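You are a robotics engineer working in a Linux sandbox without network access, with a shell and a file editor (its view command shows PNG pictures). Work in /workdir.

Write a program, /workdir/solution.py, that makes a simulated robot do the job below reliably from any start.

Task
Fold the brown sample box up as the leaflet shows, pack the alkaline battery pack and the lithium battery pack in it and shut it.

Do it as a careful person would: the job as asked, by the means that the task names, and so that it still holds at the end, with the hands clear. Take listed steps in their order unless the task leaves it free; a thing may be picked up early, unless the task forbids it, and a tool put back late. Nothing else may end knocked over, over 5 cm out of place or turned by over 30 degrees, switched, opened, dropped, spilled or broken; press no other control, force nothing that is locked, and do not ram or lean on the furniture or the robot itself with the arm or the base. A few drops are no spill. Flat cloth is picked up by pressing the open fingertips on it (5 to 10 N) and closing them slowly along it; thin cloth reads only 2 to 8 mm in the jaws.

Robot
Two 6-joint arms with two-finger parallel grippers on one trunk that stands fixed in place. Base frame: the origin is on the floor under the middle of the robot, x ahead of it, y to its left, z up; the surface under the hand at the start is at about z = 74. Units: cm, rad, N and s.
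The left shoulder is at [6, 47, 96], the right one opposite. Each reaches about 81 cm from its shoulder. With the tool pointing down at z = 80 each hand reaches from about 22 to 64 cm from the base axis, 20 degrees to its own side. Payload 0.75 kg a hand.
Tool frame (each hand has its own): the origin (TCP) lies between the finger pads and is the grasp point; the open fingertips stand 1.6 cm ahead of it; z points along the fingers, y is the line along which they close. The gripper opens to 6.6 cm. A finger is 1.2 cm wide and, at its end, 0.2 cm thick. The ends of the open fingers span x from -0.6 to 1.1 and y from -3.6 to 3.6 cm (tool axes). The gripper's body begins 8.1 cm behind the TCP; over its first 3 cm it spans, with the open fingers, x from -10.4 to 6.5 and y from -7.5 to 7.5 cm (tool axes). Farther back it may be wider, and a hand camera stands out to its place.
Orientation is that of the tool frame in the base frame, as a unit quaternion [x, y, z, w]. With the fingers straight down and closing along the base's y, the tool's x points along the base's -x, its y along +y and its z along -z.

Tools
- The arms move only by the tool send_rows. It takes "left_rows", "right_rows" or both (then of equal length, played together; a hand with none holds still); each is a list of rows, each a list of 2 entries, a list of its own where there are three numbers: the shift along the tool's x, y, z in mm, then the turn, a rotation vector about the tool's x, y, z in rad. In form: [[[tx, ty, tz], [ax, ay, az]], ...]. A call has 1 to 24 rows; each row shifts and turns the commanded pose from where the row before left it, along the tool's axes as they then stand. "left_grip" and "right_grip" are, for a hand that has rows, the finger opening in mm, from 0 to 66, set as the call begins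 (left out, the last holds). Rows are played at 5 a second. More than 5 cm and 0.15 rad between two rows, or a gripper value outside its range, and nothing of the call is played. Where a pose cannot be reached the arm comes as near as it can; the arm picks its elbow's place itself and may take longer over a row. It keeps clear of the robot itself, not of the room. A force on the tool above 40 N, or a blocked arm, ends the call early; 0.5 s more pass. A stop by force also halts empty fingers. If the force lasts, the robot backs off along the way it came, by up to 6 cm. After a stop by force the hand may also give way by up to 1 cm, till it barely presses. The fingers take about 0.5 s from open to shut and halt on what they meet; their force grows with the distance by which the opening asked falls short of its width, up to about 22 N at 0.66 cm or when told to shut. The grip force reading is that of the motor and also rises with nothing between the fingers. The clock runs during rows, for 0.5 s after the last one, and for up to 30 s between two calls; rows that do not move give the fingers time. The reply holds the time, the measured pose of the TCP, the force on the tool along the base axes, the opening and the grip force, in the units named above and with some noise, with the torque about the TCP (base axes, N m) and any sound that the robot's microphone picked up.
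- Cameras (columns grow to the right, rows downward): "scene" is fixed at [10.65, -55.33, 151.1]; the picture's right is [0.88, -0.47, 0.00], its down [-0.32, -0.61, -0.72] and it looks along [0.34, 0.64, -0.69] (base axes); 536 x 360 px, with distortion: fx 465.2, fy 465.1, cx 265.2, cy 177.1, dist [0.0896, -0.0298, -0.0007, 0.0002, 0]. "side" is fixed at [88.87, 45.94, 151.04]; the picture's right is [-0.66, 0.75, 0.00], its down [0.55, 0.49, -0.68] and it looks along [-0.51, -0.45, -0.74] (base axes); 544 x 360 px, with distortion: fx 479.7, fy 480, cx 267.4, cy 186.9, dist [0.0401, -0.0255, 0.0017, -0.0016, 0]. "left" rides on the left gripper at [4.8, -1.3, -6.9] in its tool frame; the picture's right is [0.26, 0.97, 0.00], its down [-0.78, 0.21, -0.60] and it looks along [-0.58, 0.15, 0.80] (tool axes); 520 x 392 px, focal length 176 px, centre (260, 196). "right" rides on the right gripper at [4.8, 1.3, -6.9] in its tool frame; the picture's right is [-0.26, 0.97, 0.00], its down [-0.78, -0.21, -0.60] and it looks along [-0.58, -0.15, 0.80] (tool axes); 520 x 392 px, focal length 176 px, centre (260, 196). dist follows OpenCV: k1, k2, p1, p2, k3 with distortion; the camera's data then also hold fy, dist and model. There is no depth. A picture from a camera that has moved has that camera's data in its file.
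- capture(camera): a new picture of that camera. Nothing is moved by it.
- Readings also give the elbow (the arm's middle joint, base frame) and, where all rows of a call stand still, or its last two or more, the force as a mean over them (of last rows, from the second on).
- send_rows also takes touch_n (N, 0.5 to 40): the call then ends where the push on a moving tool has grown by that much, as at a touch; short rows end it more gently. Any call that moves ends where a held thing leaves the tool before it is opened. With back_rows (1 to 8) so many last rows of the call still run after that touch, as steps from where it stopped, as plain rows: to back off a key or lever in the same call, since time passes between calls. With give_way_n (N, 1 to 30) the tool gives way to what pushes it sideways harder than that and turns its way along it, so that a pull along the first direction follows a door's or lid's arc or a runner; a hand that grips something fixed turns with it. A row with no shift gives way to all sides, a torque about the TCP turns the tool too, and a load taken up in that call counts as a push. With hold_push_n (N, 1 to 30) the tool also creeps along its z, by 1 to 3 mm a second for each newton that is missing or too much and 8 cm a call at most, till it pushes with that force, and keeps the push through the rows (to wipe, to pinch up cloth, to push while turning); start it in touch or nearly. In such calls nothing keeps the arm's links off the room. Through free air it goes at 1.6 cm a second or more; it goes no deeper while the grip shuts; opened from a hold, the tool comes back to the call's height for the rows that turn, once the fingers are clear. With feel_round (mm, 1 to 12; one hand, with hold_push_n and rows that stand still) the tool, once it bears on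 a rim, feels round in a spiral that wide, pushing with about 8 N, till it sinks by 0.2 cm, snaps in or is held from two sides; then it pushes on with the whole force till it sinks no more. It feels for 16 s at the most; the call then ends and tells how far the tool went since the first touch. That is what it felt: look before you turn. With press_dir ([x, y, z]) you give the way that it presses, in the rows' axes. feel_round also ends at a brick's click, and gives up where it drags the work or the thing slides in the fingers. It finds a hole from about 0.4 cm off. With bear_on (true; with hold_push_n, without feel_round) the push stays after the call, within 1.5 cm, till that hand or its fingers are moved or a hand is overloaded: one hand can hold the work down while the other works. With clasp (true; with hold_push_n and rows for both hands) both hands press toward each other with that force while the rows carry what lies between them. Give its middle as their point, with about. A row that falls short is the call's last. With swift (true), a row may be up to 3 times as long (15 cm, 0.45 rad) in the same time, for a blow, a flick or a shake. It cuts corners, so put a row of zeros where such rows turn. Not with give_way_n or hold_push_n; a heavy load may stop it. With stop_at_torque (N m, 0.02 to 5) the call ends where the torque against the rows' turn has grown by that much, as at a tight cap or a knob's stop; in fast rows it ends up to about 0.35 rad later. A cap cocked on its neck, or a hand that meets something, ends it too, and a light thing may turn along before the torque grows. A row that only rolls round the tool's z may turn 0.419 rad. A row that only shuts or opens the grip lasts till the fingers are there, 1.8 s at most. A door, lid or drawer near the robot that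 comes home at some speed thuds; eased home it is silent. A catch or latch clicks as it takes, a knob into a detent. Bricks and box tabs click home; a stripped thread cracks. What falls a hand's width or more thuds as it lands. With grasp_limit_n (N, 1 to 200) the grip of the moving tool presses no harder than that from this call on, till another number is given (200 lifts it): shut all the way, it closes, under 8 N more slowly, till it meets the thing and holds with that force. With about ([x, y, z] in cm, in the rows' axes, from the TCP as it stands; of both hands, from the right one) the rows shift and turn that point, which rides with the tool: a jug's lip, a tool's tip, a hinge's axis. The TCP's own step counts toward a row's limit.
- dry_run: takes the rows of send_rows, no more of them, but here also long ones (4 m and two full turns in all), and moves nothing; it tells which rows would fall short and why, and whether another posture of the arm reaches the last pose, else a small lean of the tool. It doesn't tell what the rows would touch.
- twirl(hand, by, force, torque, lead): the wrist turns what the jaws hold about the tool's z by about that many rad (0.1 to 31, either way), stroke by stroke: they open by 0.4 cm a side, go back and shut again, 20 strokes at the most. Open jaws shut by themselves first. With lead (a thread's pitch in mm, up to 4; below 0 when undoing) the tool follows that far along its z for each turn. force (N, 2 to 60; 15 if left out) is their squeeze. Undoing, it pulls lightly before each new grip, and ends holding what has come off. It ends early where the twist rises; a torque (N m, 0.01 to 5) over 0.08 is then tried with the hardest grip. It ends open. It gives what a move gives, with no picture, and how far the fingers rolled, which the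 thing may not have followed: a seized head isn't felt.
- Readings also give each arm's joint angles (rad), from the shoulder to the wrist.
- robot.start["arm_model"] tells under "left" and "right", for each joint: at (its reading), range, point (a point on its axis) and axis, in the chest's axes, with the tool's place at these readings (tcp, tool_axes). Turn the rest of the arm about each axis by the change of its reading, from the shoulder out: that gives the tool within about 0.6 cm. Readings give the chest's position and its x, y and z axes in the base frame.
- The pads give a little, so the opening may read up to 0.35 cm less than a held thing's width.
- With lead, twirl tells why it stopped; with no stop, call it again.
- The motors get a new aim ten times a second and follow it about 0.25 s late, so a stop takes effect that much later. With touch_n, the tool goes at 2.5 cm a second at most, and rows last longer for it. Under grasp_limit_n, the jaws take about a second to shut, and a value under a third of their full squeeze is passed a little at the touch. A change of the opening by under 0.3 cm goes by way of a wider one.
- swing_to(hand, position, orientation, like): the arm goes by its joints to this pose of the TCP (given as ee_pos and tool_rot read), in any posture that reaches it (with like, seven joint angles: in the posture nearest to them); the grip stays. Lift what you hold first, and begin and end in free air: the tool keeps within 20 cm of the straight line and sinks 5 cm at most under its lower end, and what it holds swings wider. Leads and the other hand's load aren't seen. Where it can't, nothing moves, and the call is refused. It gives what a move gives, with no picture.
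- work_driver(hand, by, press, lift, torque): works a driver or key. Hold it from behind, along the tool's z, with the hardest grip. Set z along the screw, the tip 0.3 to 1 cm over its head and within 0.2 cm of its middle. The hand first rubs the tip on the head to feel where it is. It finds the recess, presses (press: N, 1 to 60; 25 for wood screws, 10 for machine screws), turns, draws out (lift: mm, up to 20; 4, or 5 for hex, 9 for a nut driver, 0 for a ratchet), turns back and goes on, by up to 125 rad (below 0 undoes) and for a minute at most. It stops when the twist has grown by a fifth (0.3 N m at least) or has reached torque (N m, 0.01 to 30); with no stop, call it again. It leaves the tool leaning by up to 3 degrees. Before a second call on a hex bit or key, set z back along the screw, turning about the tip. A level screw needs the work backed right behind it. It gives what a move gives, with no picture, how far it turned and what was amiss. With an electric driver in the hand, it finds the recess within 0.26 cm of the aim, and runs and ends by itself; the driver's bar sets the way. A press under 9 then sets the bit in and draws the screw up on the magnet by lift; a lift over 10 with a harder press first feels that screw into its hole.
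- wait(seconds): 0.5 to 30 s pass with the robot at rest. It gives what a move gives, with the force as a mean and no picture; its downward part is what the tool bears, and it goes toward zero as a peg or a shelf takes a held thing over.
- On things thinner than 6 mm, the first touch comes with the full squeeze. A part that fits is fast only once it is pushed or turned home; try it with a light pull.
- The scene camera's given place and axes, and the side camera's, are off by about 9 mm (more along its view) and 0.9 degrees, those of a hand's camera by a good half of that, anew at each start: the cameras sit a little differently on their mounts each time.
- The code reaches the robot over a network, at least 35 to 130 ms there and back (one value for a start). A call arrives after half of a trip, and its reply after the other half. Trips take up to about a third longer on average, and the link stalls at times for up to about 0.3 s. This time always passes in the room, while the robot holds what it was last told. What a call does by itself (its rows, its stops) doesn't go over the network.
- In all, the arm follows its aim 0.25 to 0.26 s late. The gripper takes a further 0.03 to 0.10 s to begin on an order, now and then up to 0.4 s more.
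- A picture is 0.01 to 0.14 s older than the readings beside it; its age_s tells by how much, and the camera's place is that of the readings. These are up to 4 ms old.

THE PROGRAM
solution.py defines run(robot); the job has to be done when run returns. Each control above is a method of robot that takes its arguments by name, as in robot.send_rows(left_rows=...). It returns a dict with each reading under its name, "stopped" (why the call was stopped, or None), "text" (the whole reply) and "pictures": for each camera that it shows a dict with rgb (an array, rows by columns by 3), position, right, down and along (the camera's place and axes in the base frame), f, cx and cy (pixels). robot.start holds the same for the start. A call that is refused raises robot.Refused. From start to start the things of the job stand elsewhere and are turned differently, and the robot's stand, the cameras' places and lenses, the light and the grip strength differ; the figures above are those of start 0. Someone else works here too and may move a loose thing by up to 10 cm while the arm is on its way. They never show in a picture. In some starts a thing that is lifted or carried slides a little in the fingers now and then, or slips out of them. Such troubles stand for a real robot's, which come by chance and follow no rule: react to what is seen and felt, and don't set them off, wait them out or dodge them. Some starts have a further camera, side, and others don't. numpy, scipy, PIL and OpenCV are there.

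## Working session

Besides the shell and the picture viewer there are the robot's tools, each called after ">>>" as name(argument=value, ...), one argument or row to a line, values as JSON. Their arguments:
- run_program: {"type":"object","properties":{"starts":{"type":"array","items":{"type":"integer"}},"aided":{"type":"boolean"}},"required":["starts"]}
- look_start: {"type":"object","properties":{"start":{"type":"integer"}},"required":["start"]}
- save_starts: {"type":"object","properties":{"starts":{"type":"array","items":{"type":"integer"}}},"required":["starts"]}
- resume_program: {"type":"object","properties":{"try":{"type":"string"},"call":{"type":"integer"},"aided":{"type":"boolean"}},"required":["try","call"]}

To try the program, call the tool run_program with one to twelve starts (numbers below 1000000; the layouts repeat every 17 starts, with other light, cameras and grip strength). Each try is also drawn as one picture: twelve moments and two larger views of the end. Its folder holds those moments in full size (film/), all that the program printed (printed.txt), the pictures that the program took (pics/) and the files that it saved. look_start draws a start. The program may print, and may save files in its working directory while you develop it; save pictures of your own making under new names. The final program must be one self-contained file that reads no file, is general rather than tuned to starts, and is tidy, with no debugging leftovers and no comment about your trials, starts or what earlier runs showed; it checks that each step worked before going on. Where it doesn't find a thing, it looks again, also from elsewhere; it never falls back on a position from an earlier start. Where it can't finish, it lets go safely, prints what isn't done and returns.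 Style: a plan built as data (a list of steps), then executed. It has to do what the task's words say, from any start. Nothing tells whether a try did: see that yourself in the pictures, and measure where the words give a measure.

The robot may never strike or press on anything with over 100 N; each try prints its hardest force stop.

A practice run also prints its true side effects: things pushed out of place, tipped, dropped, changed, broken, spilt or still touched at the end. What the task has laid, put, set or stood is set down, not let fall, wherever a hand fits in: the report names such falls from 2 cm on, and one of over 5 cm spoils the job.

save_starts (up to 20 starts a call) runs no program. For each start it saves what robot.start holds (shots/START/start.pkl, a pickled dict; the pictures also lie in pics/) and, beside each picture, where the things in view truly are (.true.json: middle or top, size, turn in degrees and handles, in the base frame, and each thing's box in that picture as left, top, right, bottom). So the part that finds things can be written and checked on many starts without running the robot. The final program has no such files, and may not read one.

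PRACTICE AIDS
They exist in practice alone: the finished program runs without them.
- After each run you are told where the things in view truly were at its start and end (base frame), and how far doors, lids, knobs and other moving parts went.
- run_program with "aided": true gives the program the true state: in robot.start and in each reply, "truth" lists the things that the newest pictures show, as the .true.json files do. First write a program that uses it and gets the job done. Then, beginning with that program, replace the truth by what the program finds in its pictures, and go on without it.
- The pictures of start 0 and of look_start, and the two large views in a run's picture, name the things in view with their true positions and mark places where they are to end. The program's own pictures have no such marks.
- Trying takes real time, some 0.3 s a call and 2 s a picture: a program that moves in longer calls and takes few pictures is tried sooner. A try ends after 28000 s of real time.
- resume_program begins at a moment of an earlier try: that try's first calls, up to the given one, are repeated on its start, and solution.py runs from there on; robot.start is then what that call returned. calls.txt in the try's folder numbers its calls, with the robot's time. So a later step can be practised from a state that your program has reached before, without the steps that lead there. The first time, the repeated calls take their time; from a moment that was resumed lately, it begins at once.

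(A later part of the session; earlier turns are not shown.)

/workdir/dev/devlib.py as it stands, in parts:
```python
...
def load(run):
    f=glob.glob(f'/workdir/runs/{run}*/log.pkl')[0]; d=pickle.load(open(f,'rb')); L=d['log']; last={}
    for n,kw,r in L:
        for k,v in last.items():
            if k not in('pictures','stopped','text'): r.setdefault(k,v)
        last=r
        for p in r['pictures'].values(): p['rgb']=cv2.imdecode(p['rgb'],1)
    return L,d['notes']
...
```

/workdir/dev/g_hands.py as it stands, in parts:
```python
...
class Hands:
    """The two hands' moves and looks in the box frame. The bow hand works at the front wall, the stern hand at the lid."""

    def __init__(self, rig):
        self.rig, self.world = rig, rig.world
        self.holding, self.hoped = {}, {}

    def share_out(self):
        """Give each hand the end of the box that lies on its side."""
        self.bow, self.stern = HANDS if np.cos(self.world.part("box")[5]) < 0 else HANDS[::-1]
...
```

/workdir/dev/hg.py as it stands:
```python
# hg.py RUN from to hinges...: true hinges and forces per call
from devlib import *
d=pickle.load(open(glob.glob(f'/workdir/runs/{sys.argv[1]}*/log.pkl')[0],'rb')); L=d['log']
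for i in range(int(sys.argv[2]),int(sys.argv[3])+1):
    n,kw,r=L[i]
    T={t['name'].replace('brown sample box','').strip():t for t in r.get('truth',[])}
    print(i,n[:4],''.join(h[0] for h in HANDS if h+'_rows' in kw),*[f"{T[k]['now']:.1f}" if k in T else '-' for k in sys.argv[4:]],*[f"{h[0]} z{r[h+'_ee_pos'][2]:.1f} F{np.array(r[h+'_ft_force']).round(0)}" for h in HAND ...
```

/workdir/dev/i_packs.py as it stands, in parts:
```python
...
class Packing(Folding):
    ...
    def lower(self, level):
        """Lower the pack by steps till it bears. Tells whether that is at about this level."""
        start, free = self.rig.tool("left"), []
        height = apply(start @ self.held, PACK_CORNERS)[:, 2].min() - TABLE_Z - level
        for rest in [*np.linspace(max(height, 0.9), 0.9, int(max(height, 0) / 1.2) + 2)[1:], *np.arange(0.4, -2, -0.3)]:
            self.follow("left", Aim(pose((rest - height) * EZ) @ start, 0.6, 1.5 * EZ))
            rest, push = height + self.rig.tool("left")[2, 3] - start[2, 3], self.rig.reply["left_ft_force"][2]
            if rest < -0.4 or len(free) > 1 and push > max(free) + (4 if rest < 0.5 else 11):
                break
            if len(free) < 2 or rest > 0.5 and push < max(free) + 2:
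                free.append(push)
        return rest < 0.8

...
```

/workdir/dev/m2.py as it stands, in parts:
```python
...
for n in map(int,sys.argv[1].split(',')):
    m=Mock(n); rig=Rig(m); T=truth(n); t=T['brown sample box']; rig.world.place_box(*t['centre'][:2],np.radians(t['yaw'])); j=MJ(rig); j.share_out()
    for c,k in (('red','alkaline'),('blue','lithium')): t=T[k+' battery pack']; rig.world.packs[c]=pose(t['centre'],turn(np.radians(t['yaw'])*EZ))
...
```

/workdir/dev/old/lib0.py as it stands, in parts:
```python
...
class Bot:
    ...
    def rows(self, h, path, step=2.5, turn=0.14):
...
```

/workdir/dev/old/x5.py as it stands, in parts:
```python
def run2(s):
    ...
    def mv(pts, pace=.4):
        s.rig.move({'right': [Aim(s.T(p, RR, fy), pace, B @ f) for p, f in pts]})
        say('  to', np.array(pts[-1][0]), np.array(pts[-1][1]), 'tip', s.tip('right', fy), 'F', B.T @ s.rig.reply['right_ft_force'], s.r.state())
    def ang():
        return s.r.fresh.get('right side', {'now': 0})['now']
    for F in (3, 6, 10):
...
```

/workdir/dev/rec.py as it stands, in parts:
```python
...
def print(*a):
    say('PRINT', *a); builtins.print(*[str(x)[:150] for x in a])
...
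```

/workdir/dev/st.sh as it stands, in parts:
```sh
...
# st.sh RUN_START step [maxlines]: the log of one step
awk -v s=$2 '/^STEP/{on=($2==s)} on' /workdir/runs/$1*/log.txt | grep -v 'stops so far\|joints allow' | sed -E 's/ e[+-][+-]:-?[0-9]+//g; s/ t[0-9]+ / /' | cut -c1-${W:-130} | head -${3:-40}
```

```bash
cd /workdir/dev; python3 hg.py 054_start67 586 617 "back wall" lid "lid flap" | cut -c1-120; python3 ov.py 054_start67 617; cat ov.py ev2.py; cat d_fit.py | sed -n 1,215p
```

```text
586 send l 90.6 84.0 107.2 l z79.6 F[2. 3. 5.] r z79.4 F[-3. -6.  4.]
587 send l 90.6 84.2 94.0 l z80.4 F[-7. 10.  1.] r z79.4 F[-2. -3.  3.]
588 send l 90.7 85.0 93.7 l z80.1 F[  8. -10.  -4.] r z79.4 F[-3. -3.  3.]
589 send lr 90.3 92.4 88.1 l z78.5 F[ 0. -1. 17.] r z79.5 F[-1. -1. -7.]
590 wait  89.4 93.3 86.9 l z78.5 F[-2.  1. 12.] r z80.2 F[ 1.  1. -4.]
591 send l 88.3 93.2 86.5 l z85.3 F[-0. -1. -6.] r z80.2 F[ 2.  0. -2.]
592 send r 85.3 90.8 86.5 l z85.5 F[ 1. -2. -5.] r z79.2 F[ 6.  5. -7.]
593 send l 85.3 90.8 86.5 l z90.3 F[ 1. -2. -6.] r z79.2 F[ 7.  6. -8.]
594 send r 85.3 90.8 86.5 l z90.4 F[ 0. -1. -5.] r z82.4 F[ 8.  6. -8.]
595 send r 85.3 90.8 86.5 l z90.5 F[ 1. -1. -4.] r z88.3 F[ 9.  4. -6.]
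596 capt  85.3 90.8 86.5
597 send l 85.3 90.8 86.5 l z90.9 F[ 8. -6. -2.] r z88.4 F[ 7.  2. -5.]
598 send l 85.3 90.8 86.5 l z90.9 F[ 8. -5. -2.] r z88.4 F[ 7.  3. -4.]
599 capt  85.3 90.8 86.5
600 capt  85.3 90.8 86.5
601 send r 85.3 90.8 86.5 l z90.9 F[ 6. -4. -3.] r z87.0 F[-8. -4.  3.]
602 send r 85.3 90.8 86.5 l z90.9 F[ 6. -4. -3.] r z79.7 F[-7. -5.  4.]
603 send l 85.3 90.8 86.5 l z84.0 F[-6.  8.  1.] r z79.7 F[-4. -4.  4.]
604 send l 85.3 90.8 86.5 l z82.9 F[ 1. -1.  4.] r z79.7 F[-4. -5.  3.]
605 capt  85.3 90.8 86.5
606 send lr 89.5 93.2 87.0 l z78.6 F[-2.  1. 12.] r z79.8 F[-7. -8.  5.]
607 wait  90.0 92.7 87.6 l z78.5 F[-2.  3. 12.] r z79.7 F[-2. -7.  4.]
608 send l 90.2 92.5 87.9 l z85.3 F[-1.  0. -6.] r z79.7 F[-2. -2.  3.]
609 send r 76.7 68.5 74.9 l z85.6 F[ 2. -1. -5.] r z79.2 F[ 8.  7. -8.]
610 send l 51.9 56.1 72.3 l z90.5 F[-0. -1. -5.] r z79.3 F[ 7.  5. -8.]
611 send r 51.9 56.1 72.3 l z90.6 F[ 3. -4. -4.] r z82.5 F[ 8.  6. -6.]
612 send r 51.9 56.1 72.3 l z90.6 F[ 3. -4. -3.] r z88.3 F[ 9.  4. -4.]
613 capt  51.9 56.1 72.3
614 send l 51.9 56.1 72.3 l z90.9 F[ 8. -7. -2.] r z88.4 F[ 6.  3. -6.]
615 send l 51.9 56.1 72.3 l z90.9 F[ 9. -7. -2.] r z88.4 F[ 7.  3. -6.]
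616 capt  51.9 56.1 72.3
617 capt  51.9 56.1 72.3
press the lid home [(616, 'left'), (617, 'right'), (613, 'left')] [38.1, 2.0, 74.1] [37.85  0.86 -0.15  0.    0.    3.16]
1 10219 0.97 [37.99  1.2 ] [91, 92, 87] | 2 10054 0.97 [37.99  1.2 ] [91, 92, 87] | 3 19392 0.97 [38.04  1.29] [92, 90, 87] | 
1 9234 0.87 [38.03  1.2 ] [85, 87, 87] | 2 9861 0.87 [38.03  1.2 ] [85, 87, 87] | 3 17976 0.87 [38.01  1.28] [85, 86, 86] | 
1 9278 0.89 [38.03  1.19] [84, 87, 87] | 2 9948 0.89 [38.03  1.19] [84, 87, 87] | 3 18053 0.89 [38.02  1.28] [85, 86, 86] | 
# ov.py RUN index: replay a take_in; overlays of the result
from devlib import *
L,N=load(sys.argv[1]); k=int(sys.argv[2]); n=N['see',k]
st=[v for kk,v in N.items() if kk[0]=='mark'][0]['start']; w=World(st); w.x,w.cov,w.packs=n['prior']
views=[view_of(L[c][2],cam) for c,cam in n['views']]; print(n['step'],n['views'],n['box'] and n['box']['centre'],w.part('box'))
for o in n['outcomes']:
    def sup():
        w.box_may_have_moved(.4*n['doubt'],.02*n['doubt']); w.hinges_may_have_turned(n['doubt'])
        for h,a in o.items(): w.expect(h,a,n.get('spread',9))
    for m in range(1,len(views)+1):
        t,s,(x,c)=weigh(w,views[:m],sup); print(m,round(t),round(s,2),w.part('box',x)[[0,1]],[round(w.angles(x)[h]) for h in o],end=' | ')
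    print()
sheet([overlay(w,v,n['x'],2) for v in views[:2]],2)
# ev2.py RUN...: per-view score terms of every check, for all outcomes
from devlib import *
def terms(world, view, x):
    mask = covered(world, view, world.packs.values())
    edges = Edges(world, view, x, mask)
    back = inverse(edges.to_camera)
    pixels = np.stack(np.meshgrid(*[np.arange(2, size, 4) for size in view.size]), -1).reshape(-1, 2)
    pixels = pixels[(sample(mask, pixels) == 0) & (sample(view.grey, pixels) > 25)]
    panel, depth = first_hit(edges.poses, back[:3, 3], apply(back, view.rays(pixels)))
    on = panel >= 0
    brown = sample(view.coloured("brown").astype(np.uint8), pixels) > 0
    found = edges.strength(np.arange(-1.5, 1.6, 0.5)).max(1, initial=0) > 1
    return dict(on=on, brown=brown, depth=depth.astype(np.float32), found=found, kind=edges.kind, lengths=edges.lengths, edepth=edges.depth, panel=edges.panel)
for run in sys.argv[1:]:
    L,N=load(run); st=[v for kk,v in N.items() if kk[0]=='mark'][0]['start']; w=World(st); out=[]
    for key,n in N.items():
        if key[0]!='see' or len(n['outcomes'])<2: continue
        views=[view_of(L[c][2],cam) for c,cam in n['views']]; res=[]
        for o in n['outcomes']:
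            w.x,w.cov,w.packs=n['prior'][0].copy(),n['prior'][1].copy(),n['prior'][2]
            w.box_may_have_moved(.4*n['doubt'],.02*n['doubt']); w.hinges_may_have_turned(n['doubt'])
            for h,a in o.items(): w.expect(h,a,n.get('spread',9))
            T=[]
            for v in views:
                x,cov,share=fit_box(w,v); t=terms(w,v,x); t['share']=share; t['cam']=v.camera; T.append(t)
                if share>.4: w.x,w.cov=x,cov
            A=w.angles(); res.append(dict(T=T,err={h:A[h]-n['truth'][h] for h in o if h in n['truth']},A=A))
        out.append((run,key[1],n['step'],res))
    pickle.dump(out,open(f'/tmp/ev2_{run}.pkl','wb'))
# ---------------------------------------------------------------- seeing the box

GRID = 20


def flat_labels():
    """A map of the flat blank: which panel lies at each place, or -1."""
    labels = np.full((50 * GRID, 28 * GRID), -1, np.int32)
    for i, outline in [(i, PANELS[n][3]) for i, n in enumerate(NAMES)] + [(-1, slot) for slot in SLOTS]:
        corners = np.round(((np.array(outline) + [14, 18]) * GRID - 0.5) * 16).astype(np.int32)
        cv2.fillPoly(labels, [corners], i, shift=4)
    return labels


LABELS = flat_labels()


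def label_at(points):
    cells = np.clip(np.nan_to_num((points[..., :2] + [14, 18]) * GRID), 0, [28 * GRID - 1, 50 * GRID - 1]).astype(int)
    return LABELS[cells[..., 1], cells[..., 0]]


def blank_edges():
    """Points along all panels' edges: place, tangent, outward way, panel, and the panel joined there or -1."""
    rows = []
    for i, name in enumerate(NAMES):
        for outline in [PANELS[name][3]] + (SLOTS if name == "floor" else []):
            corners = np.c_[np.array(outline, float), np.zeros(len(outline))]
            for a, b in zip(corners, np.roll(corners, -1, 0)):
                count = int(np.linalg.norm(b - a) / 0.4)
                for share in (np.arange(count) + 0.5) / max(count, 1) if count > 1 else ():
                    point, tangent = a + share * (b - a), unit(b - a)
                    out = np.cross(tangent, EZ)
                    out = -out if label_at(point + 0.1 * out) == i else out
                    rows.append((point, tangent, out, i, label_at(point + 0.1 * out)))
    return [np.array(column) for column in zip(*rows)]


EDGE_POINTS, EDGE_TANGENTS, EDGE_OUT, EDGE_PANEL, EDGE_JOINED = blank_edges()
CARRIED_BY = np.array([[hinge in lineage(name) for hinge in HINGES] for name in NAMES])


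def first_hit(poses, eye, points):
    """For rays from the eye through points: the first panel hit (or -1), and how far along (1 at the point)."""
    panel, share = np.full(len(points), -1), np.full(len(points), np.inf)
    for i, name in enumerate(NAMES):
        back = inverse(poses[name])
        origin, rays = apply(back, eye), (points - eye) @ back[:3, :3].T
        face = CARD if origin[2] > CARD / 2 else 0
        t = (face - origin[2]) / np.where(np.abs(rays[:, 2]) < 1e-9, 1e-9, rays[:, 2])
        hit = (t > 0) & (t < share) & (label_at(origin + t[:, None] * rays) == i)
        panel[hit], share[hit] = i, t[hit]
    return panel, share


def gripper_hulls(width):
    """Convex pieces that cover a gripper, in its tool frame: two fingers, the body and its bracket."""
    def slab(xs, ys, z):
        return [(x, y, z) for x in xs for y in ys]
    fingers = [slab((-0.15, 0.9), (s * width / 2, s * (width / 2 + 0.2)), TIP_Z)
               + slab((-2.3, 2.1), (s * width / 2, s * (width / 2 + 2.8)), -4.0)
               + slab((-2.3, 2.1), (s * width / 2, s * (width / 2 + 2.8)), -8.1) for s in (1, -1)]
    body = slab((-4, 4), (-7.5, 7.5), -8.1) + slab((-4, 4), (-7.5, 7.5), -11) + slab((-4, 4), (-3, 3), -22)
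    bracket = slab((-10.4, -4), (-2.5, 2.5), -7.5) + slab((-10.4, -4), (-2.5, 2.5), -13)
    return [np.array(piece) for piece in fingers + [body, bracket]]


def covered(world, view, packs=(), margin=4):
    """The part of a picture that the grippers, the forearms and these packs may cover."""
    mask = np.zeros(view.grey.shape, np.uint8)
    to_camera = inverse(world.camera(view))
    pieces = [apply(to_camera @ pack, PACK_CORNERS) for pack in packs]
    cube = np.array([(x, y, z) for x in (-1, 1) for y in (-1, 1) for z in (-1, 1)])
    for hand in HANDS:
        hulls = gripper_hulls(view.widths[hand])
        if hand == view.camera:
            pieces += [apply(inverse(world.mount(hand)), hull) for hull in hulls[:2]]
        else:
            tool = to_camera @ world.tool(hand, view.joints[hand])
            joints = apply(to_camera, world.chains[hand].links(view.joints[hand])[1])
            pieces += [apply(tool, hull) for hull in hulls]
            pieces += [np.vstack([joints[a] + 3.5 * cube, joints[b] + 3.5 * cube]) for a, b in ((1, 2), (2, 4))]
    for piece in pieces:
        dense = np.concatenate([(piece[:, None] * t + piece * (1 - t)).reshape(-1, 3) for t in (0, 0.15, 0.3, 0.5)])
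        dense = dense[dense[:, 2] > 1]
        if len(dense):
            cv2.fillConvexPoly(mask, cv2.convexHull(np.clip(view.pixels(dense), -3000, 3000).round().astype(np.int32)), 1)
    return cv2.dilate(mask, np.ones((2 * margin + 1,) * 2))


class Edges:
    """The box's edges that a view should show in a given state."""

    def __init__(self, world, view, x, mask):
        self.view, self.mask = view, mask
        self.to_camera = inverse(world.camera(view, x)) @ world.box(x)
        self.poses = poses = panel_poses(world.angles(x))
        eye = inverse(self.to_camera)[:3, 3]
        stack = np.array([poses[name] for name in NAMES])
        height = ((eye - stack[:, :3, 3]) * stack[:, :3, 2]).sum(1) - CARD / 2
        keep = EDGE_JOINED < EDGE_PANEL
        panel, joined = EDGE_PANEL[keep], EDGE_JOINED[keep]
        rots = stack[panel, :3, :3]
        flat = EDGE_POINTS[keep] + CARD * (height[panel] > 0)[:, None] * EZ
        points, tangents, out = (np.einsum("nij,nj->ni", rots, v) for v in (flat, EDGE_TANGENTS[keep], EDGE_OUT[keep]))
        points += stack[panel, :3, 3]
        pixels, normals = edge_normals(view, self.to_camera, points, tangents, out)
        distance = np.linalg.norm(points - eye, axis=1)
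        depth = apply(self.to_camera, points)[:, 2]
        across = np.cross(tangents, (points - eye) / distance[:, None])
        across *= np.sign((across * out).sum(1))[:, None] / (np.linalg.norm(across, axis=1)[:, None] + 1e-9)
        beyond, beyond_at = first_hit(poses, eye, points + 0.2 * across)
        front_at = first_hit(poses, eye, points - 0.05 * across)[1]
        seen = (depth > 3) & view.inside(pixels) & (sample(mask, pixels) == 0)
        seen &= (np.minimum(front_at, beyond_at) > 1 - 0.6 / distance)
        bend = (rots[:, :, 2] * stack[joined, :3, 2]).sum(1)
        crease = (joined >= 0) & (bend > cosd(12)) & (height[panel] > 0)
        kind = np.where(crease, CREASE, np.where(beyond < 0, OUTLINE, SEAM))
        lengths = np.linalg.norm(view.pixels(apply(self.to_camera, points + 0.4 * tangents)) - pixels, axis=1)
        self.points, self.pixels, self.normals, self.panel, self.kind, self.depth, self.lengths = (
            a[seen] for a in (points, pixels, normals, panel, kind, depth, lengths))

    def strength(self, offsets):
        """How well the picture shows each edge at these offsets along its normal; 1 is barely."""
        view, normals = self.view, self.normals[:, None]
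        line = self.pixels[:, None] + normals * offsets[:, None]
        step = np.abs(sample(view.grey, line - normals) - sample(view.grey, line + normals))
        within, beyond = (sample(view.brownness, line + side * normals) for side in (-2.5, 2.5))
        outline = sample(view.warmth, line - normals) - sample(view.warmth, line + normals)
        outline *= (within > 0.33) & (beyond < 0.65 * within)
        wide = np.clip(0.3 * view.lens["f"] / self.depth, 1.5, 6)[:, None, None] * normals
        valley = np.minimum(sample(view.grey, line - wide), sample(view.grey, line + wide)) - sample(view.grey, line)
        kind = self.kind[:, None]
        strength = np.where(kind == OUTLINE, outline / 9, np.where(kind == CREASE, valley / 3, step / 5))
        return strength * view.inside(line) * (sample(self.mask, line) == 0)

    def jacobian(self, world, x):
        """How each edge moves along its normal with the state."""
        view, jac = self.view, np.zeros((len(self.points), len(x)))
        in_camera = apply(self.to_camera, self.points)
        pull = np.stack([((view.pixels(in_camera + 1e-3 * e) - self.pixels) * self.normals).sum(1) / 1e-3
                         for e in np.eye(3)], 1) @ self.to_camera[:3, :3]
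        wrench = np.c_[pull, np.cross(self.points, pull)]
        keys = ["box", "jitter", view.camera] + [(view.camera, k) for k in ("offsets", "sag") if view.camera in HANDS]
        back = inverse(self.to_camera)
        for i in np.concatenate([world.index[key] for key in keys]):
            y = x + 1e-5 * (np.arange(len(x)) == i)
            moved = back @ inverse(world.camera(view, y)) @ world.box(y)
            jac[:, i] = wrench @ np.r_[moved[:3, 3], moved[2, 1], moved[0, 2], moved[1, 0]] / 1e-5
        for k, name in enumerate(HINGES):
            t = self.poses[name]
            axis = t[:3, :3] @ PANELS[name][2]
            twist = np.r_[np.cross(apply(t, hinge_point(name)), axis), axis] * np.pi / 180
            jac[:, world.index["hinges"][k]] = wrench @ twist * CARRIED_BY[self.panel, k]
        return jac


OUTLINE, CREASE, SEAM = range(3)


def fit_box(world, view, x=None):
    """Fit the model to a picture. Gives the state, its covariance and the share of the edges that were found."""
    world.reset(world.index["jitter"], 0, world.spreads["jitter"])
    mask = covered(world, view, world.packs.values())
    x = world.x.copy() if x is None else x
    cov, share = world.cov, 0.0
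    for limit in (30, 24, 16, 10, 6, 4, 3, 2.5):
        edges = Edges(world, view, x, mask)
        if len(edges.points) < 25:
            return x, cov, 0.0
        jac = edges.jacobian(world, x)
        doubt = np.sqrt(np.einsum("ni,ij,nj->n", jac, world.cov, jac))
        reach = np.clip(2.5 * doubt, 2.5, limit)
        offsets = np.arange(-limit, limit + 0.01, 0.25)
        strength = np.minimum(edges.strength(offsets), np.inf if limit < 8 else 4)
        strength = strength * (np.abs(offsets) <= reach[:, None]) * (1 - 0.4 * (offsets / reach[:, None]) ** 2 * (limit > 4))
        miss = -offsets[strength.argmax(1)]
        found = (strength.max(1) > 1) & (np.abs(miss) < reach - 0.2) & ((edges.kind == OUTLINE) | (reach < 8))
        spread = np.hypot(1.2, 0.15 * view.lens["f"] / edges.depth) * np.where(edges.kind == OUTLINE, 1, 1.5)
        residuals = miss
        for _ in range(3):
            weights = found / spread ** 2 / (1 + (residuals / np.maximum(reach / 4, 0.8)) ** 2)
            new, cov = world.step(x, jac, miss, weights)
            residuals = miss + jac @ (new - x)
        x = new
        sure = edges.kind == OUTLINE
        share = (found & (np.abs(residuals) < 1.5))[sure].sum() / max(sure.sum(), 20)
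    return x, cov, share


def agreement(world, view, x):
    """The pixels that speak for a state, less those against: brown where it has card, edges where it has them.

    What is close to the camera counts for no more than it would at 15 cm."""
    mask = covered(world, view, world.packs.values())
    edges = Edges(world, view, x, mask)
    back = inverse(edges.to_camera)
    pixels = np.stack(np.meshgrid(*[np.arange(2, size, 4) for size in view.size]), -1).reshape(-1, 2)
    pixels = pixels[(sample(mask, pixels) == 0) & (sample(view.grey, pixels) > 25)]
    panel, depth = first_hit(edges.poses, back[:3, 3], apply(back, view.rays(pixels)))
    brown = sample(view.coloured("brown").astype(np.uint8), pixels) > 0
    found = edges.strength(np.arange(-1.5, 1.6, 0.5)).max(1, initial=0) > 1
    areas = 16 * (panel >= 0) * np.minimum(depth / 15, 1) ** 2
    lengths = np.array([6, 2, 3])[edges.kind] * edges.lengths * np.minimum(edges.depth / 15, 1)
    return areas @ np.where(brown, 1, -1) + lengths @ np.where(found, 1, -1)


def weigh(world, views, suppose):
    """Fit the views after suppose() has changed the state. Gives the agreement, the best share found and the state."""
    kept = world.x.copy(), world.cov.copy()
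    suppose()
    total, best = 0.0, 0.0
    for view in views:
        x, cov, share = fit_box(world, view)
        total, best = total + agreement(world, view, x), max(best, share)
```

```bash
cd /workdir/dev; cat > lidst.py <<'E'
# lidst.py RUN...: how the lid sat before and after its release
from devlib import *
for f in sys.argv[1:]:
    d=pickle.load(open(f+'/log.pkl','rb')); L=d['log']; last={}; rows=[]
    for i,(n,kw,r) in enumerate(L):
        for t in r.get('truth',[]):
            if 'now' in t: last[t['name'].replace('brown sample box','').strip()]=t['now']
        rows.append(dict(last))
    W=[i for i,(n,kw,r) in enumerate(L) if n=='wait' and kw['seconds']>=20]
    for i in W:
        g=lambda j,*ks:' '.join('%5.1f'%rows[min(j,len(rows)-1)].get(k,0) for k in ks)
        K=('back wall','lid','lid flap')
        print(f[-11:].replace('_start',' '),'pre',g(i-16,'back wall','lid flap','left lid wing','right lid wing'),'|',g(i,*K),'|',g(i+1,*K),'|',g(i+2,*K),'|',g(i+10,*K),'|',g(i+10,'left lid wing','right lid wing','left side','right side','front wall'),'F',np.round(L[i][2]['left_ft_force'][2]),np.round(L[i][2]['right_ft_force'][2]))
E
python3 lidst.py ../runs/052_start* ../runs/053_start* ../runs/054_start* 2>&1 | cut -c1-190
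```

```text
052 27 pre  26.8  66.7  87.9  87.2 |  88.6  94.1  85.8 |  88.5  94.1  85.8 |  88.5  94.1  85.8 |  88.5  94.1  85.8 |  87.8  87.2  89.6  89.4  89.3 F 11.0 -3.0
053 35 pre  25.1  65.4  87.3  87.1 |  88.4  94.3  85.6 |  87.8  94.6  84.9 |  87.8  94.6  84.9 |  87.8  94.6  84.9 |  87.2  87.0  89.4  89.6  89.2 F 11.0 -3.0
053 36 pre  26.0  67.6  88.2  88.4 |  89.4  93.3  86.8 |  89.3  93.4  86.7 |  89.3  93.4  86.7 |  89.3  93.4  86.7 |  88.1  88.3  89.3  89.3  89.2 F 11.0 -3.0
053 37 pre  26.4  67.6  87.5  87.9 |  88.9  93.8  86.3 |  85.7  93.2  85.4 |  85.7  93.2  85.4 |  85.7  93.2  85.4 |  87.5  87.8  89.3  89.4  89.2 F 12.0 -4.0
053 38 pre  26.4  67.5  88.8  87.7 |  88.7  94.0  85.9 |  85.9  94.5  84.4 |  85.9  94.5  84.4 |  85.9  94.5  84.4 |  88.7  87.6  89.4  89.6  89.2 F 12.0 -4.0
053 40 pre  26.7  66.8  88.3  88.1 |  88.1  90.4  89.0 |  87.2  91.1  87.7 |  81.9  72.3  70.8 |  51.8  54.4  70.8 |  88.3  88.1  89.3  89.9  89.2 F 18.0 -0.0
053 40 pre  51.8  70.8  88.2  88.1 |  88.6  90.8  89.0 |  88.0  91.1  88.2 |  82.5  71.8  70.8 |  51.8  54.5  70.8 |  87.0  87.0  89.9  89.9  89.2 F 19.0 -1.0
053 40 pre  51.8  70.8  87.0  87.0 |  87.3  92.1  87.5 |  85.5  92.1  86.0 |  85.5  92.1  86.0 |  85.5  92.1  86.0 |  87.5  87.4  90.3  90.2  89.2 F 18.0 -3.0
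053 43 pre  26.6  67.3  90.1  87.7 |  89.7  93.0  87.2 |  89.4  93.3  86.8 |  89.4  93.3  86.8 |  89.4  93.3  86.8 |  90.0  87.7  89.3  89.3  89.2 F 10.0 -4.0
053 46 pre  26.5  68.5  89.5  87.8 |  91.0  88.4  91.7 |  90.9  88.5  91.7 |  80.8  70.4  71.6 |  51.8  52.5  71.3 |  89.4  87.8  89.6  89.7  89.2 F 17.0 5.0
053 46 pre  52.3  71.3  89.4  87.8 |  89.8  92.9  87.3 |  85.7  93.4  85.2 |  85.7  93.4  85.2 |  85.7  93.4  85.2 |  88.4  87.8  90.2  90.6  89.2 F 7.0 -3.0
053 47 pre  26.4  67.7  89.0  88.0 |  89.0  93.7  86.3 |  88.1  94.6  85.1 |  88.1  94.6  85.1 |  88.1  94.6  85.1 |  88.9  87.9  89.4  89.9  89.2 F 9.0 -4.0
053 48 pre  25.8  67.9  88.0  88.2 |  86.1  96.6  82.5 |  86.2  96.4  82.6 |  86.2  96.4  82.6 |  86.2  96.4  82.6 |  88.0  87.9  89.7  90.2  89.2 F 16.0 -4.0
053 50 pre  26.0  67.7  89.0  88.7 |  89.0  93.7  86.3 |  86.4  94.7  84.5 |  86.2  94.6  84.4 |  86.2  94.6  84.4 |  89.0  88.6  89.5  90.0  89.2 F 13.0 -4.0
054 52 pre  80.1  62.9  88.1  87.8 |  89.7  93.0  87.3 |  90.1  92.6  87.8 |  88.9  93.8  86.3 |  88.9  93.8  86.3 |  88.1  87.7  89.4  89.3  89.2 F 13.0 10.0
054 53 pre  90.7  66.7  90.1  89.1 |  90.7  87.4  15.4 |  80.1  73.7  33.3 |  79.8  73.1  33.7 |  51.4  52.3  35.1 |  90.0  89.0  89.4  89.6  89.2 F 19.0 -4.0
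054 57 pre  90.9  67.1  88.2  86.8 |  89.6  93.1  87.2 |  88.8  93.9  86.1 |  86.3  95.3  83.8 |  86.3  95.3  83.8 |  88.2  87.0  91.1  89.7  89.2 F 13.0 -2.0
054 58 pre  90.7  63.9  88.6  86.8 |  90.7  92.0  88.5 |  90.7  92.0  88.5 |  89.6  93.1  87.1 |  89.6  93.1  87.1 |  88.5  87.0  89.3  89.4  89.2 F 12.0 8.0
054 59 pre  90.7  67.2  88.0  87.8 |  89.3  93.4  86.8 |  89.1  93.6  86.5 |  89.0  93.6  86.4 |  89.0  93.6  86.4 |  87.9  87.7  89.3  90.0  89.2 F 11.0 -3.0
054 62 pre  90.7  68.6  88.2  88.1 |  89.0  93.7  86.4 |  88.9  93.8  86.3 |  85.6  92.2  86.0 |  85.6  92.2  86.0 |  88.1  88.0  89.3  89.4  89.2 F 11.0 -3.0
054 66 pre  90.7  67.9  88.8  88.3 |  88.6  94.1  85.8 |  88.4  94.2  85.7 |  88.4  94.2  85.7 |  88.4  94.2  85.7 |  88.8  88.2  89.4  90.1  89.2 F 10.0 -1.0
054 67 pre  90.7  70.0  88.2  88.4 |  89.4  93.3  86.9 |  88.3  93.2  86.5 |  85.3  90.8  86.5 |  85.3  90.8  86.5 |  88.1  88.4  89.3  89.7  89.2 F 12.0 -4.0
054 67 pre  88.3  86.5  88.1  88.4 |  90.0  92.7  87.6 |  90.2  92.5  87.9 |  76.7  68.5  74.9 |  51.9  56.1  72.3 |  88.1  88.3  89.3  89.6  89.2 F 12.0 4.0
```

View /workdir/v/a.png

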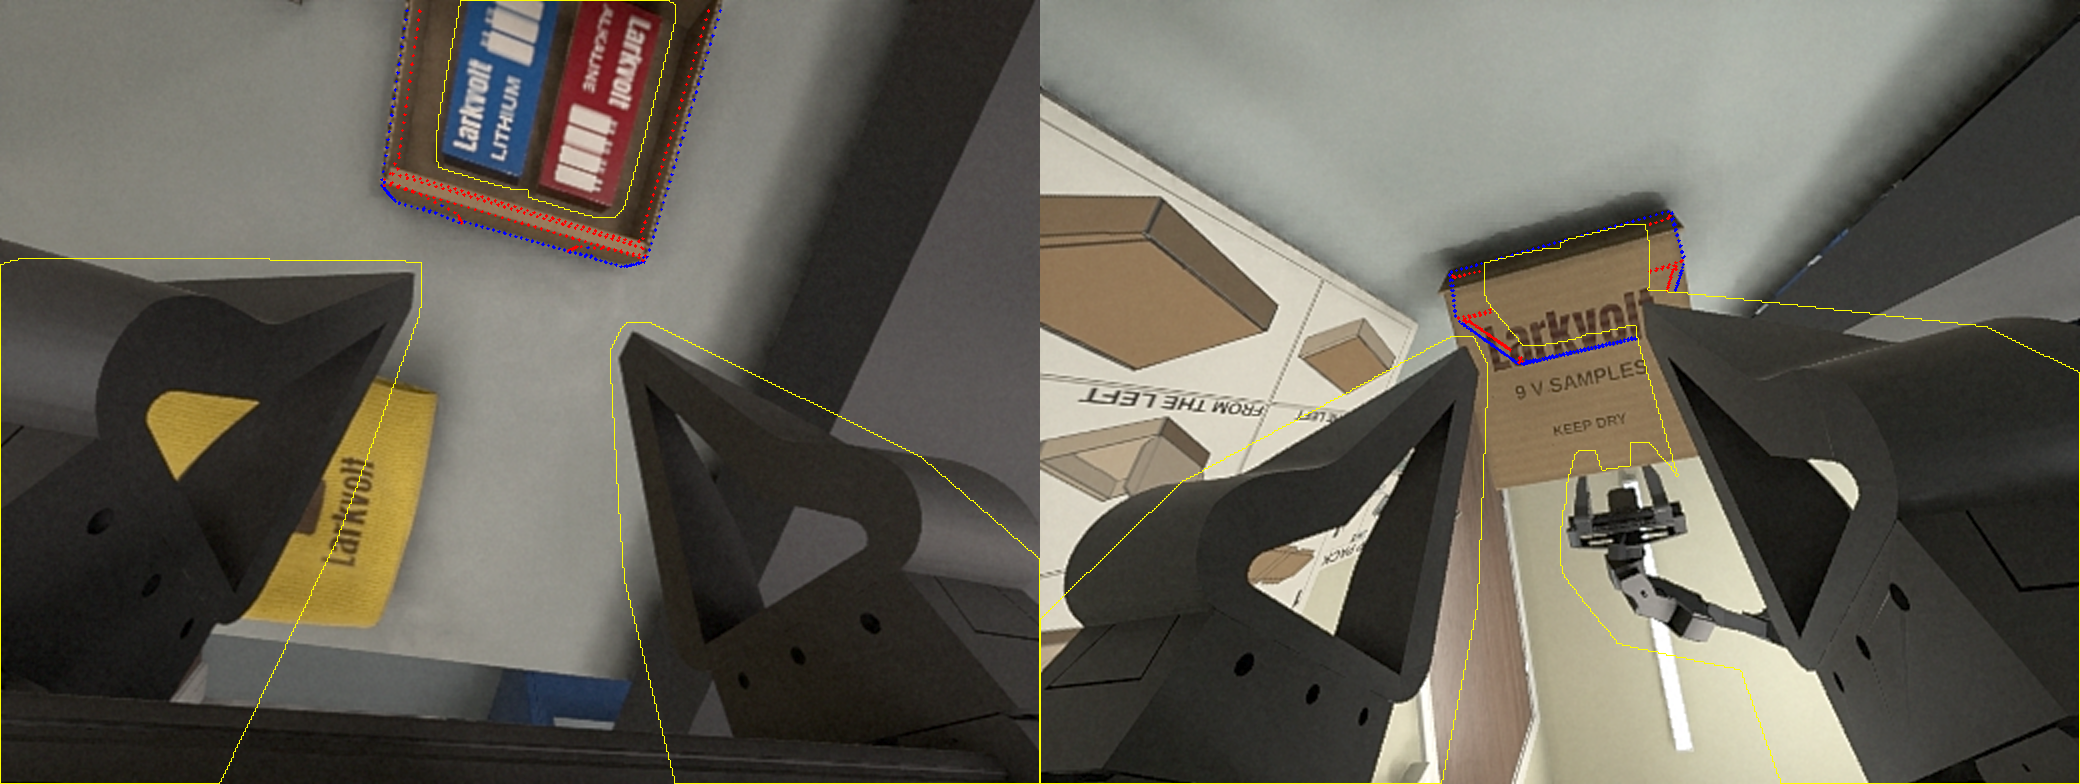

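```bash
cd /workdir/dev; grep -nE '^STEP|UNSEEN|PRINT|FAULT|!!' ../runs/054_start53*/log.txt | sed -E 's/ e[+-][+-]:-?[0-9]+//g; s/ t[0-9]+ / /' | cut -c1-175 | sed -n 1,70p
```

```text
1:FAULTS {'drop': ('red', 'way'), 'shove': ('pack_in', -3, -8, -0.3, 'blue')}
3:STEP 0 move the packs out of the way attempt 0 #3 42.9 -11.7 178 | 
10:  FAULT drop red
11:PRINT move the packs out of the way: slipped (fault)
13:STEP 0 move the packs out of the way attempt 1 #29 42.9 -11.7 178 | 
26:STEP 0 move the packs out of the way attempt 2 #48 42.9 -11.7 178 | 
44:STEP 1 draw the blank within reach attempt 0 #78 42.9 -11.7 178 | 
45:   look UNSEEN 0.7 -0.3 -0.3 err[] #80 42.9 -11.7 178 | 
48:   look UNSEEN -0.3 1.1 0.0 err[s+:-4] #93 38.3 0.9 180 | 
51:STEP 2 lift the near side off the table attempt 0 #98 38.3 0.9 180 | 
52:   look UNSEEN 0.6 -0.3 0.1 err[] #104 38.3 0.9 180 | 
61:STEP 2 lift the near side off the table attempt 1 #124 37.4 0.8 -179 | s+:6
62:   look UNSEEN 0.5 0.0 -0.1 err[w+:-5] #127 37.4 0.8 -179 | s+:6
71:STEP 2 lift the near side off the table attempt 2 #147 37.1 0.5 -176 | s+:18
75:   look UNSEEN 0.9 -0.1 -4.0 err[s+:-6] #155 37.1 0.5 -176 | s+:18
84:STEP 3 lift the far side off the table attempt 0 #175 36.7 0.5 -174 | s+:19
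88:   look UNSEEN 0.9 -0.1 -4.0 err[s+:-6] #183 37.8 0.5 -176 | s+:19
97:STEP 4 fold the far side up attempt 0 #203 37.8 0.1 -176 | s+:24 s-:17
101:   look UNSEEN 0.6 0.3 -4.0 err[T:7 s+:-4 s-:-5] #211 37.6 -0.3 -176 | s+:24 s-:17
107:STEP 5 fold the near side up attempt 0 #227 37.1 -0.2 -172 | s+:24 s-:81
109:   look UNSEEN 1.1 0.1 -4.0 err[T:6 I:-4] #232 39.9 -0.2 -176 | s+:24 s-:81
114:   check UNSEEN 0.5 -0.2 1.5 err[I:-7 s+:-67] #248 39.8 0.0 -177 | s+:90 s-:81
115:PRINT fold the near side up: the box is not where it was
117:STEP 6 turn the near front ear in attempt 0 #258 39.8 0.0 -177 | s+:90 s-:81
121:   look UNSEEN 1.2 0.0 -3.0 err[T:4 I:-6] #267 39.8 0.0 -177 | s+:90 s-:81
124:   check UNSEEN 0.5 0.1 0.5 err[T:4 I:-7 s+:8] #281 39.8 -0.1 -177 | s+:80 s-:81
125:PRINT turn the near front ear in: the box is not where it was
127:STEP 7 turn the near back ear in attempt 0 #291 39.6 -0.3 -177 | s+:80 s-:81
128:   look UNSEEN 0.5 -0.0 0.4 err[T:5 I:-8] #294 39.6 -0.3 -177 | s+:80 s-:81
135:STEP 8 turn the far back ear in attempt 0 #314 40.3 -0.5 -177 | s+:79 s-:81
140:STEP 9 turn the far front ear in attempt 0 #329 37.7 -0.1 -177 | s+:79 s-:73
144:   look UNSEEN 0.6 0.5 -3.0 err[T:8 I:-8 L:4] #340 37.4 -0.5 -177 | s+:79 s-:73
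148:STEP 10 set the near side upright attempt 0 #354 37.1 -0.5 -176 | s+:79 s-:71
150:   look UNSEEN 1.1 0.5 -4.0 err[T:9 I:-10 s-:7] #359 36.9 -0.9 -176 | s+:79 s-:71
154:STEP 11 set the far side upright attempt 0 #370 36.9 -0.9 -176 | s+:86 s-:71
156:   look UNSEEN 0.4 0.6 -1.0 err[T:7 I:-6] #375 37.6 1.4 -179 | s+:86 s-:71
160:STEP 11 set the far side upright attempt 1 #386 37.6 1.4 -178 | s+:86 s-:82
161:   look UNSEEN 0.3 -0.0 -0.6 err[T:7 I:-8] #389 37.6 1.4 -178 | s+:86 s-:81
165:STEP 12 lift the front wall off the table attempt 0 #400 37.5 1.5 -178 | s+:86 s-:82
171:STEP 13 fold the front wall up attempt 0 #421 37.5 1.2 -178 | F:20 s+:90 s-:81
174:   look UNSEEN 0.4 -0.0 -0.0 err[T:5 I:-8] #428 37.5 1.3 -178 | F:20 s+:90 s-:81
179:   check UNSEEN 0.6 0.3 -0.1 err[F:-23 T:5 I:-9] #440 37.2 0.9 -178 | F:42 s+:89 s-:81
180:PRINT fold the front wall up: the box is not where it was
182:STEP 14 crease the front wall's top attempt 0 #450 37.3 0.8 -178 | F:42 s+:89 s-:81
185:   look UNSEEN 0.2 -0.1 -0.2 err[T:5 I:-11] #457 37.4 0.9 -178 | F:42 s+:89 s-:81
190:STEP 15 fold the front wall up again attempt 0 #472 37.3 0.8 -178 | F:27 T:54 s+:89 s-:81
191:   look UNSEEN 0.4 -0.1 -0.2 err[e+-:9] #475 37.3 0.8 -178 | F:27 T:54 s+:89 s-:81
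197:STEP 16 roll the inner wall over the ears till its tabs click attempt 0 #490 37.3 0.7 -178 | F:49 T:54 B:3 s+:89 s-:81
204:  !! 506 heard: click, click
206:STEP 17 lift the lid off the table attempt 0 #516 37.4 0.6 -178 | F:89 T:82 I:97 s+:90 s-:88
212:STEP 18 fold the back wall up with the lid attempt 0 #535 37.6 0.3 -178 | F:89 T:82 I:97 B:13 s+:90 s-:88
213:   look UNSEEN 0.4 -0.1 -0.5 err[s-:-5] #538 37.6 0.3 -178 | F:89 T:82 I:97 B:13 s+:90 s-:88
220:STEP 19 press the front wall's roll down square attempt 0 #555 37.5 0.6 -179 | F:89 T:82 I:97 B:33 s+:90 s-:88
224:STEP 20 fold the near wing in attempt 0 #566 37.5 0.8 -179 | F:89 T:93 I:86 B:34 s+:90 s-:89
234:STEP 21 fold the far wing in attempt 0 #588 39.9 0.4 180 | F:89 T:93 I:86 B:35 s+:90 w+:89 s-:89
243:STEP 22 fold the flap attempt 0 #607 35.9 0.3 -177 | F:89 T:93 I:86 B:36 P:-27 s+:90 w+:89 s-:89 w-:90
249:STEP 23 pack the alkaline battery pack attempt 0 #622 37.4 -0.2 -178 | F:89 T:93 I:86 B:25 P:67 s+:90 w+:89 s-:89 w-:90
256:   look UNSEEN 0.3 0.2 0.4 err[T:-11 I:6 B:-6 L:5 w+:-4] #635 37.4 -0.3 -178 | F:89 T:93 I:86 B:26 P:67 s+:90 w+:89 s-:89 w-:90
260:   look UNSEEN 0.4 0.0 0.4 err[T:-10 I:4 L:4] #642 37.4 -0.3 -178 | F:89 T:93 I:86 B:26 P:67 s+:90 w+:89 s-:89 w-:90
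272:STEP 24 pack the lithium battery pack attempt 0 #658 37.3 -0.2 -177 | F:89 T:93 I:86 B:26 P:67 s+:90 w+:89 s-:89 w-:90
273:  FAULT shove ('pack_in', -3, -8, -0.3, 'blue')
285:   look UNSEEN 2.9 8.3 17.3 err[T:-6 I:7 L:5] #679 34.6 -8.4 166 | F:89 T:93 I:86 B:26 P:67 s+:90 w+:89 s-:90 w-:90
286:   look UNSEEN 2.9 8.3 17.3 err[T:-6 I:7 L:5] #683 34.6 -8.4 166 | F:89 T:93 I:86 B:26 P:67 s+:90 w+:89 s-:90 w-:90
287:PRINT pack the lithium battery pack: the box is not where it was
296:   check UNSEEN 2.9 8.3 17.3 err[T:-6 I:7 L:5] #702 34.6 -8.4 166 | F:89 T:93 I:86 B:26 P:67 s+:90 w+:89 s-:90 w-:90
297:STEP 24 pack the lithium battery pack attempt 1 #702 34.6 -8.4 166 | F:89 T:93 I:86 B:26 P:67 s+:90 w+:89 s-:90 w-:90
301:   check UNSEEN 3.3 10.3 13.0 err[T:-6 I:7 B:-4 L:4] #712 34.7 -8.3 167 | F:89 T:93 I:86 B:28 P:67 s+:90 w+:89 s-:90 w-:90
302:PRINT pack the lithium battery pack: the box is not where it was
303:   check UNSEEN 3.3 10.3 13.0 err[T:-6 I:7 B:-4 L:4] #721 34.7 -8.3 167 | F:89 T:93 I:86 B:28 P:67 s+:90 w+:89 s-:90 w-:90
304:STEP 24 pack the lithium battery pack attempt 2 #721 34.7 -8.3 167 | F:89 T:93 I:86 B:28 P:67 s+:90 w+:89 s-:90 w-:90
```

```bash
cd /workdir/dev; awk '/^STEP/{on=($2>=4 && $2<=7)} on' ../runs/054_start56*/log.txt | grep -v 'stops so far\|joints allow' | sed -E 's/ t[0-9]+ / /' | cut -c1-150 | head -62
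```

```text
STEP 4 fold the far side up attempt 0 #118 38.3 -1.9 -1 | B:4 s+:16 s-:26
   look 0.2 -0.4 -1.3 err[] #121 38.3 -1.9 -1 | B:4 s+:16 s-:26
  l 0.0 2.5 0.6 e -0.0 -0.2 -0.0 F 6 -6 20 #122 38.3 -1.9 -1 | B:4 s+:16 s-:26
  l -1.7 2.2 0.5 e -0.3 0.2 -0.0 F 8 -9 9 #123 36.5 -1.7 -2 | B:3 s+:16 s-:26
   look 0.2 -0.4 -0.1 err[] #126 36.5 -1.7 -2 | B:3 s+:16 s-:26
  r 9.6 -3.2 0.7 e -0.5 0.1 0.4 F 22 9 -2 #128 36.3 -1.5 -3 | B:3 s+:20 s-:26
  r 3.5 -3.2 2.2 e 0.1 -0.2 0.4 F 14 4 17 #130 36.2 -1.6 -5 | s+:141 e++:-11 e+-:-11 s-:26
  r 9.9 -3.2 7.7 e 0.2 -0.2 -0.3 F -3 -2 -5 #132 36.2 -1.5 -5 | s+:86 e++:-17 e+-:-17 s-:26
   check 0.2 -0.4 -0.3 err[] #138 36.2 -1.5 -5 | s+:86 e++:-17 e+-:-17 s-:26
STEP 5 fold the near side up attempt 0 #138 36.2 -1.5 -5 | s+:86 e++:-17 e+-:-17 s-:26
  l 2.8 2.7 0.6 e -0.4 -0.0 -0.1 F -4 -0 18 #139 38.5 -1.5 -1 | B:3 s+:86 e++:-17 e+-:-17 s-:26
   look 0.3 -0.4 -1.0 err[] #143 38.5 -1.5 -1 | B:3 s+:86 e++:-17 e+-:-17 s-:26
  r -8.5 -3.2 1.4 e 0.7 0.2 0.3 F -12 -8 6 #145 38.3 -1.4 -2 | B:3 s+:86 e++:-17 e+-:-17 s-:42
  r -2.7 -3.2 2.6 e -0.3 0.1 0.1 F -18 -12 21 #147 38.3 -1.4 -1 | s+:86 e++:-17 e+-:-17 s-:145 e-+:-22 e--:-22
  r -9.1 -3.2 7.8 e 0.0 0.1 -0.3 F 0 -3 -6 #149 38.3 -1.4 -1 | s+:86 e++:-17 e+-:-17 s-:92 e-+:-38 e--:-38
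   check 0.3 -0.3 -0.3 err[e-+:28] #155 38.4 -1.5 -2 | s+:86 e++:-17 e+-:-17 s-:91 e-+:-38 e--:-38
STEP 6 turn the near front ear in attempt 0 #155 38.4 -1.5 -2 | s+:86 e++:-17 e+-:-17 s-:91 e-+:-38 e--:-38
  l 0.5 2.6 0.4 e -0.5 -0.1 0.0 F -2 -3 21 #156 38.5 -1.5 -2 | B:3 s+:86 e++:-17 e+-:-17 s-:91 e-+:-37 e--:-37
   look 0.3 -0.4 -0.8 err[e-+:28] #159 38.5 -1.5 -2 | B:3 s+:86 e++:-17 e+-:-17 s-:91 e-+:-37 e--:-37
  r -3.5 -5.3 1.3 e -0.2 0.2 -0.1 F -4 -9 5 #161 38.5 -1.5 -2 | B:3 s+:86 e++:-17 e+-:-17 s-:83 e-+:-37 e--:158
   check 0.3 -0.4 -1.2 err[e-+:28] #169 38.5 -1.5 -2 | B:3 s+:86 e++:-17 e+-:-17 s-:81 e-+:-37 e--:92
STEP 7 turn the near back ear in attempt 0 #169 38.5 -1.5 -2 | B:3 s+:86 e++:-17 e+-:-17 s-:81 e-+:-37 e--:92
   look 0.2 -0.3 -0.7 err[e-+:29] #174 38.5 -1.5 -2 | B:3 s+:86 e++:-17 e+-:-17 s-:81 e-+:-37 e--:92
  r -0.0 -2.5 0.6 e 0.2 0.0 -0.1 F 3 4 19 #175 38.6 -1.4 -2 | B:3 s+:86 e++:-17 e+-:-17 s-:81 e-+:-37 e--:92
  r 0.8 -2.4 0.5 e -0.3 0.0 0.0 F -3 -0 21 #176 38.7 -1.4 -2 | B:3 s+:86 e++:-17 e+-:-17 s-:81 e-+:-37 e--:92
   look 0.1 -0.4 -1.0 err[e-+:29] #179 38.7 -1.4 -2 | B:3 s+:86 e++:-17 e+-:-17 s-:81 e-+:-37 e--:92
  !! 180 stopped in row 6 (left hand): the force on the tool passed its limit at 40 N (the readings are from after the 
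PRINT turn the near back ear in: a move was stopped: stopped in row 6 (left hand): the force on the tool passed its limit at 40 N (the readings are fr
   check 0.3 -0.3 -1.1 err[e-+:54] #192 39.0 -1.6 -1 | B:3 s+:86 e++:-17 e+-:-17 s-:80 e-+:-38 e--:92
STEP 7 turn the near back ear in attempt 1 #192 39.0 -1.6 -1 | B:3 s+:86 e++:-17 e+-:-17 s-:80 e-+:-38 e--:92
   look 0.3 -0.3 -0.9 err[T:5 e-+:54] #195 39.0 -1.6 -1 | B:3 s+:86 e++:-17 e+-:-17 s-:80 e-+:-38 e--:92
  r -0.0 -2.5 0.6 e -0.1 0.0 -0.1 F 2 1 20 #196 39.0 -1.6 -1 | B:3 s+:86 e++:-17 e+-:-17 s-:80 e-+:-38 e--:92
   look 0.3 -0.4 -1.5 err[T:5 e-+:54] #200 39.0 -1.6 -1 | B:3 s+:86 e++:-17 e+-:-17 s-:80 e-+:-38 e--:92
  l -3.7 5.0 1.3 e -0.3 -0.1 -0.0 F -7 9 5 #201 39.0 -1.6 -1 | B:3 s+:86 e++:-17 e+-:-17 s-:80 e-+:-38 e--:92
   check 0.2 -0.4 -1.2 err[T:6 e-+:55] #209 39.0 -1.6 -1 | s+:86 e++:-17 e+-:-17 s-:80 e-+:-38 e--:92
STEP 7 turn the near back ear in attempt 2 #209 39.0 -1.6 -1 | s+:86 e++:-17 e+-:-17 s-:80 e-+:-38 e--:92
   look 0.2 -0.4 -1.3 err[T:6 e-+:55] #213 39.0 -1.6 -1 | s+:86 e++:-17 e+-:-17 s-:80 e-+:-38 e--:92
  l -3.9 4.8 1.3 e -0.3 -0.1 -0.1 F -7 7 4 #214 39.0 -1.6 -1 | s+:86 e++:-17 e+-:-17 s-:80 e-+:-38 e--:92
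   check 0.1 -0.4 -1.1 err[T:7 e-+:60] #222 39.0 -1.6 -1 | s+:86 e++:-17 e+-:-17 s-:80 e-+:-37 e--:92
STEP 7 turn the near back ear in attempt 3 #222 39.0 -1.6 -1 | s+:86 e++:-17 e+-:-17 s-:80 e-+:-37 e--:92
   look 0.1 -0.4 -1.3 err[T:6 e-+:59] #226 39.0 -1.6 -1 | s+:86 e++:-17 e+-:-17 s-:80 e-+:-37 e--:92
  l -3.9 4.8 1.3 e -0.2 -0.1 -0.0 F -5 8 3 #227 39.0 -1.6 -1 | s+:86 e++:-17 e+-:-17 s-:80 e-+:-37 e--:92
   check 0.1 -0.4 -1.0 err[T:7 e-+:61] #235 39.0 -1.6 -1 | s+:86 e++:-17 e+-:-17 s-:80 e-+:-37 e--:92
PRINT STOPPED 4 attempts were in vain ['turn the near back ear in']
```

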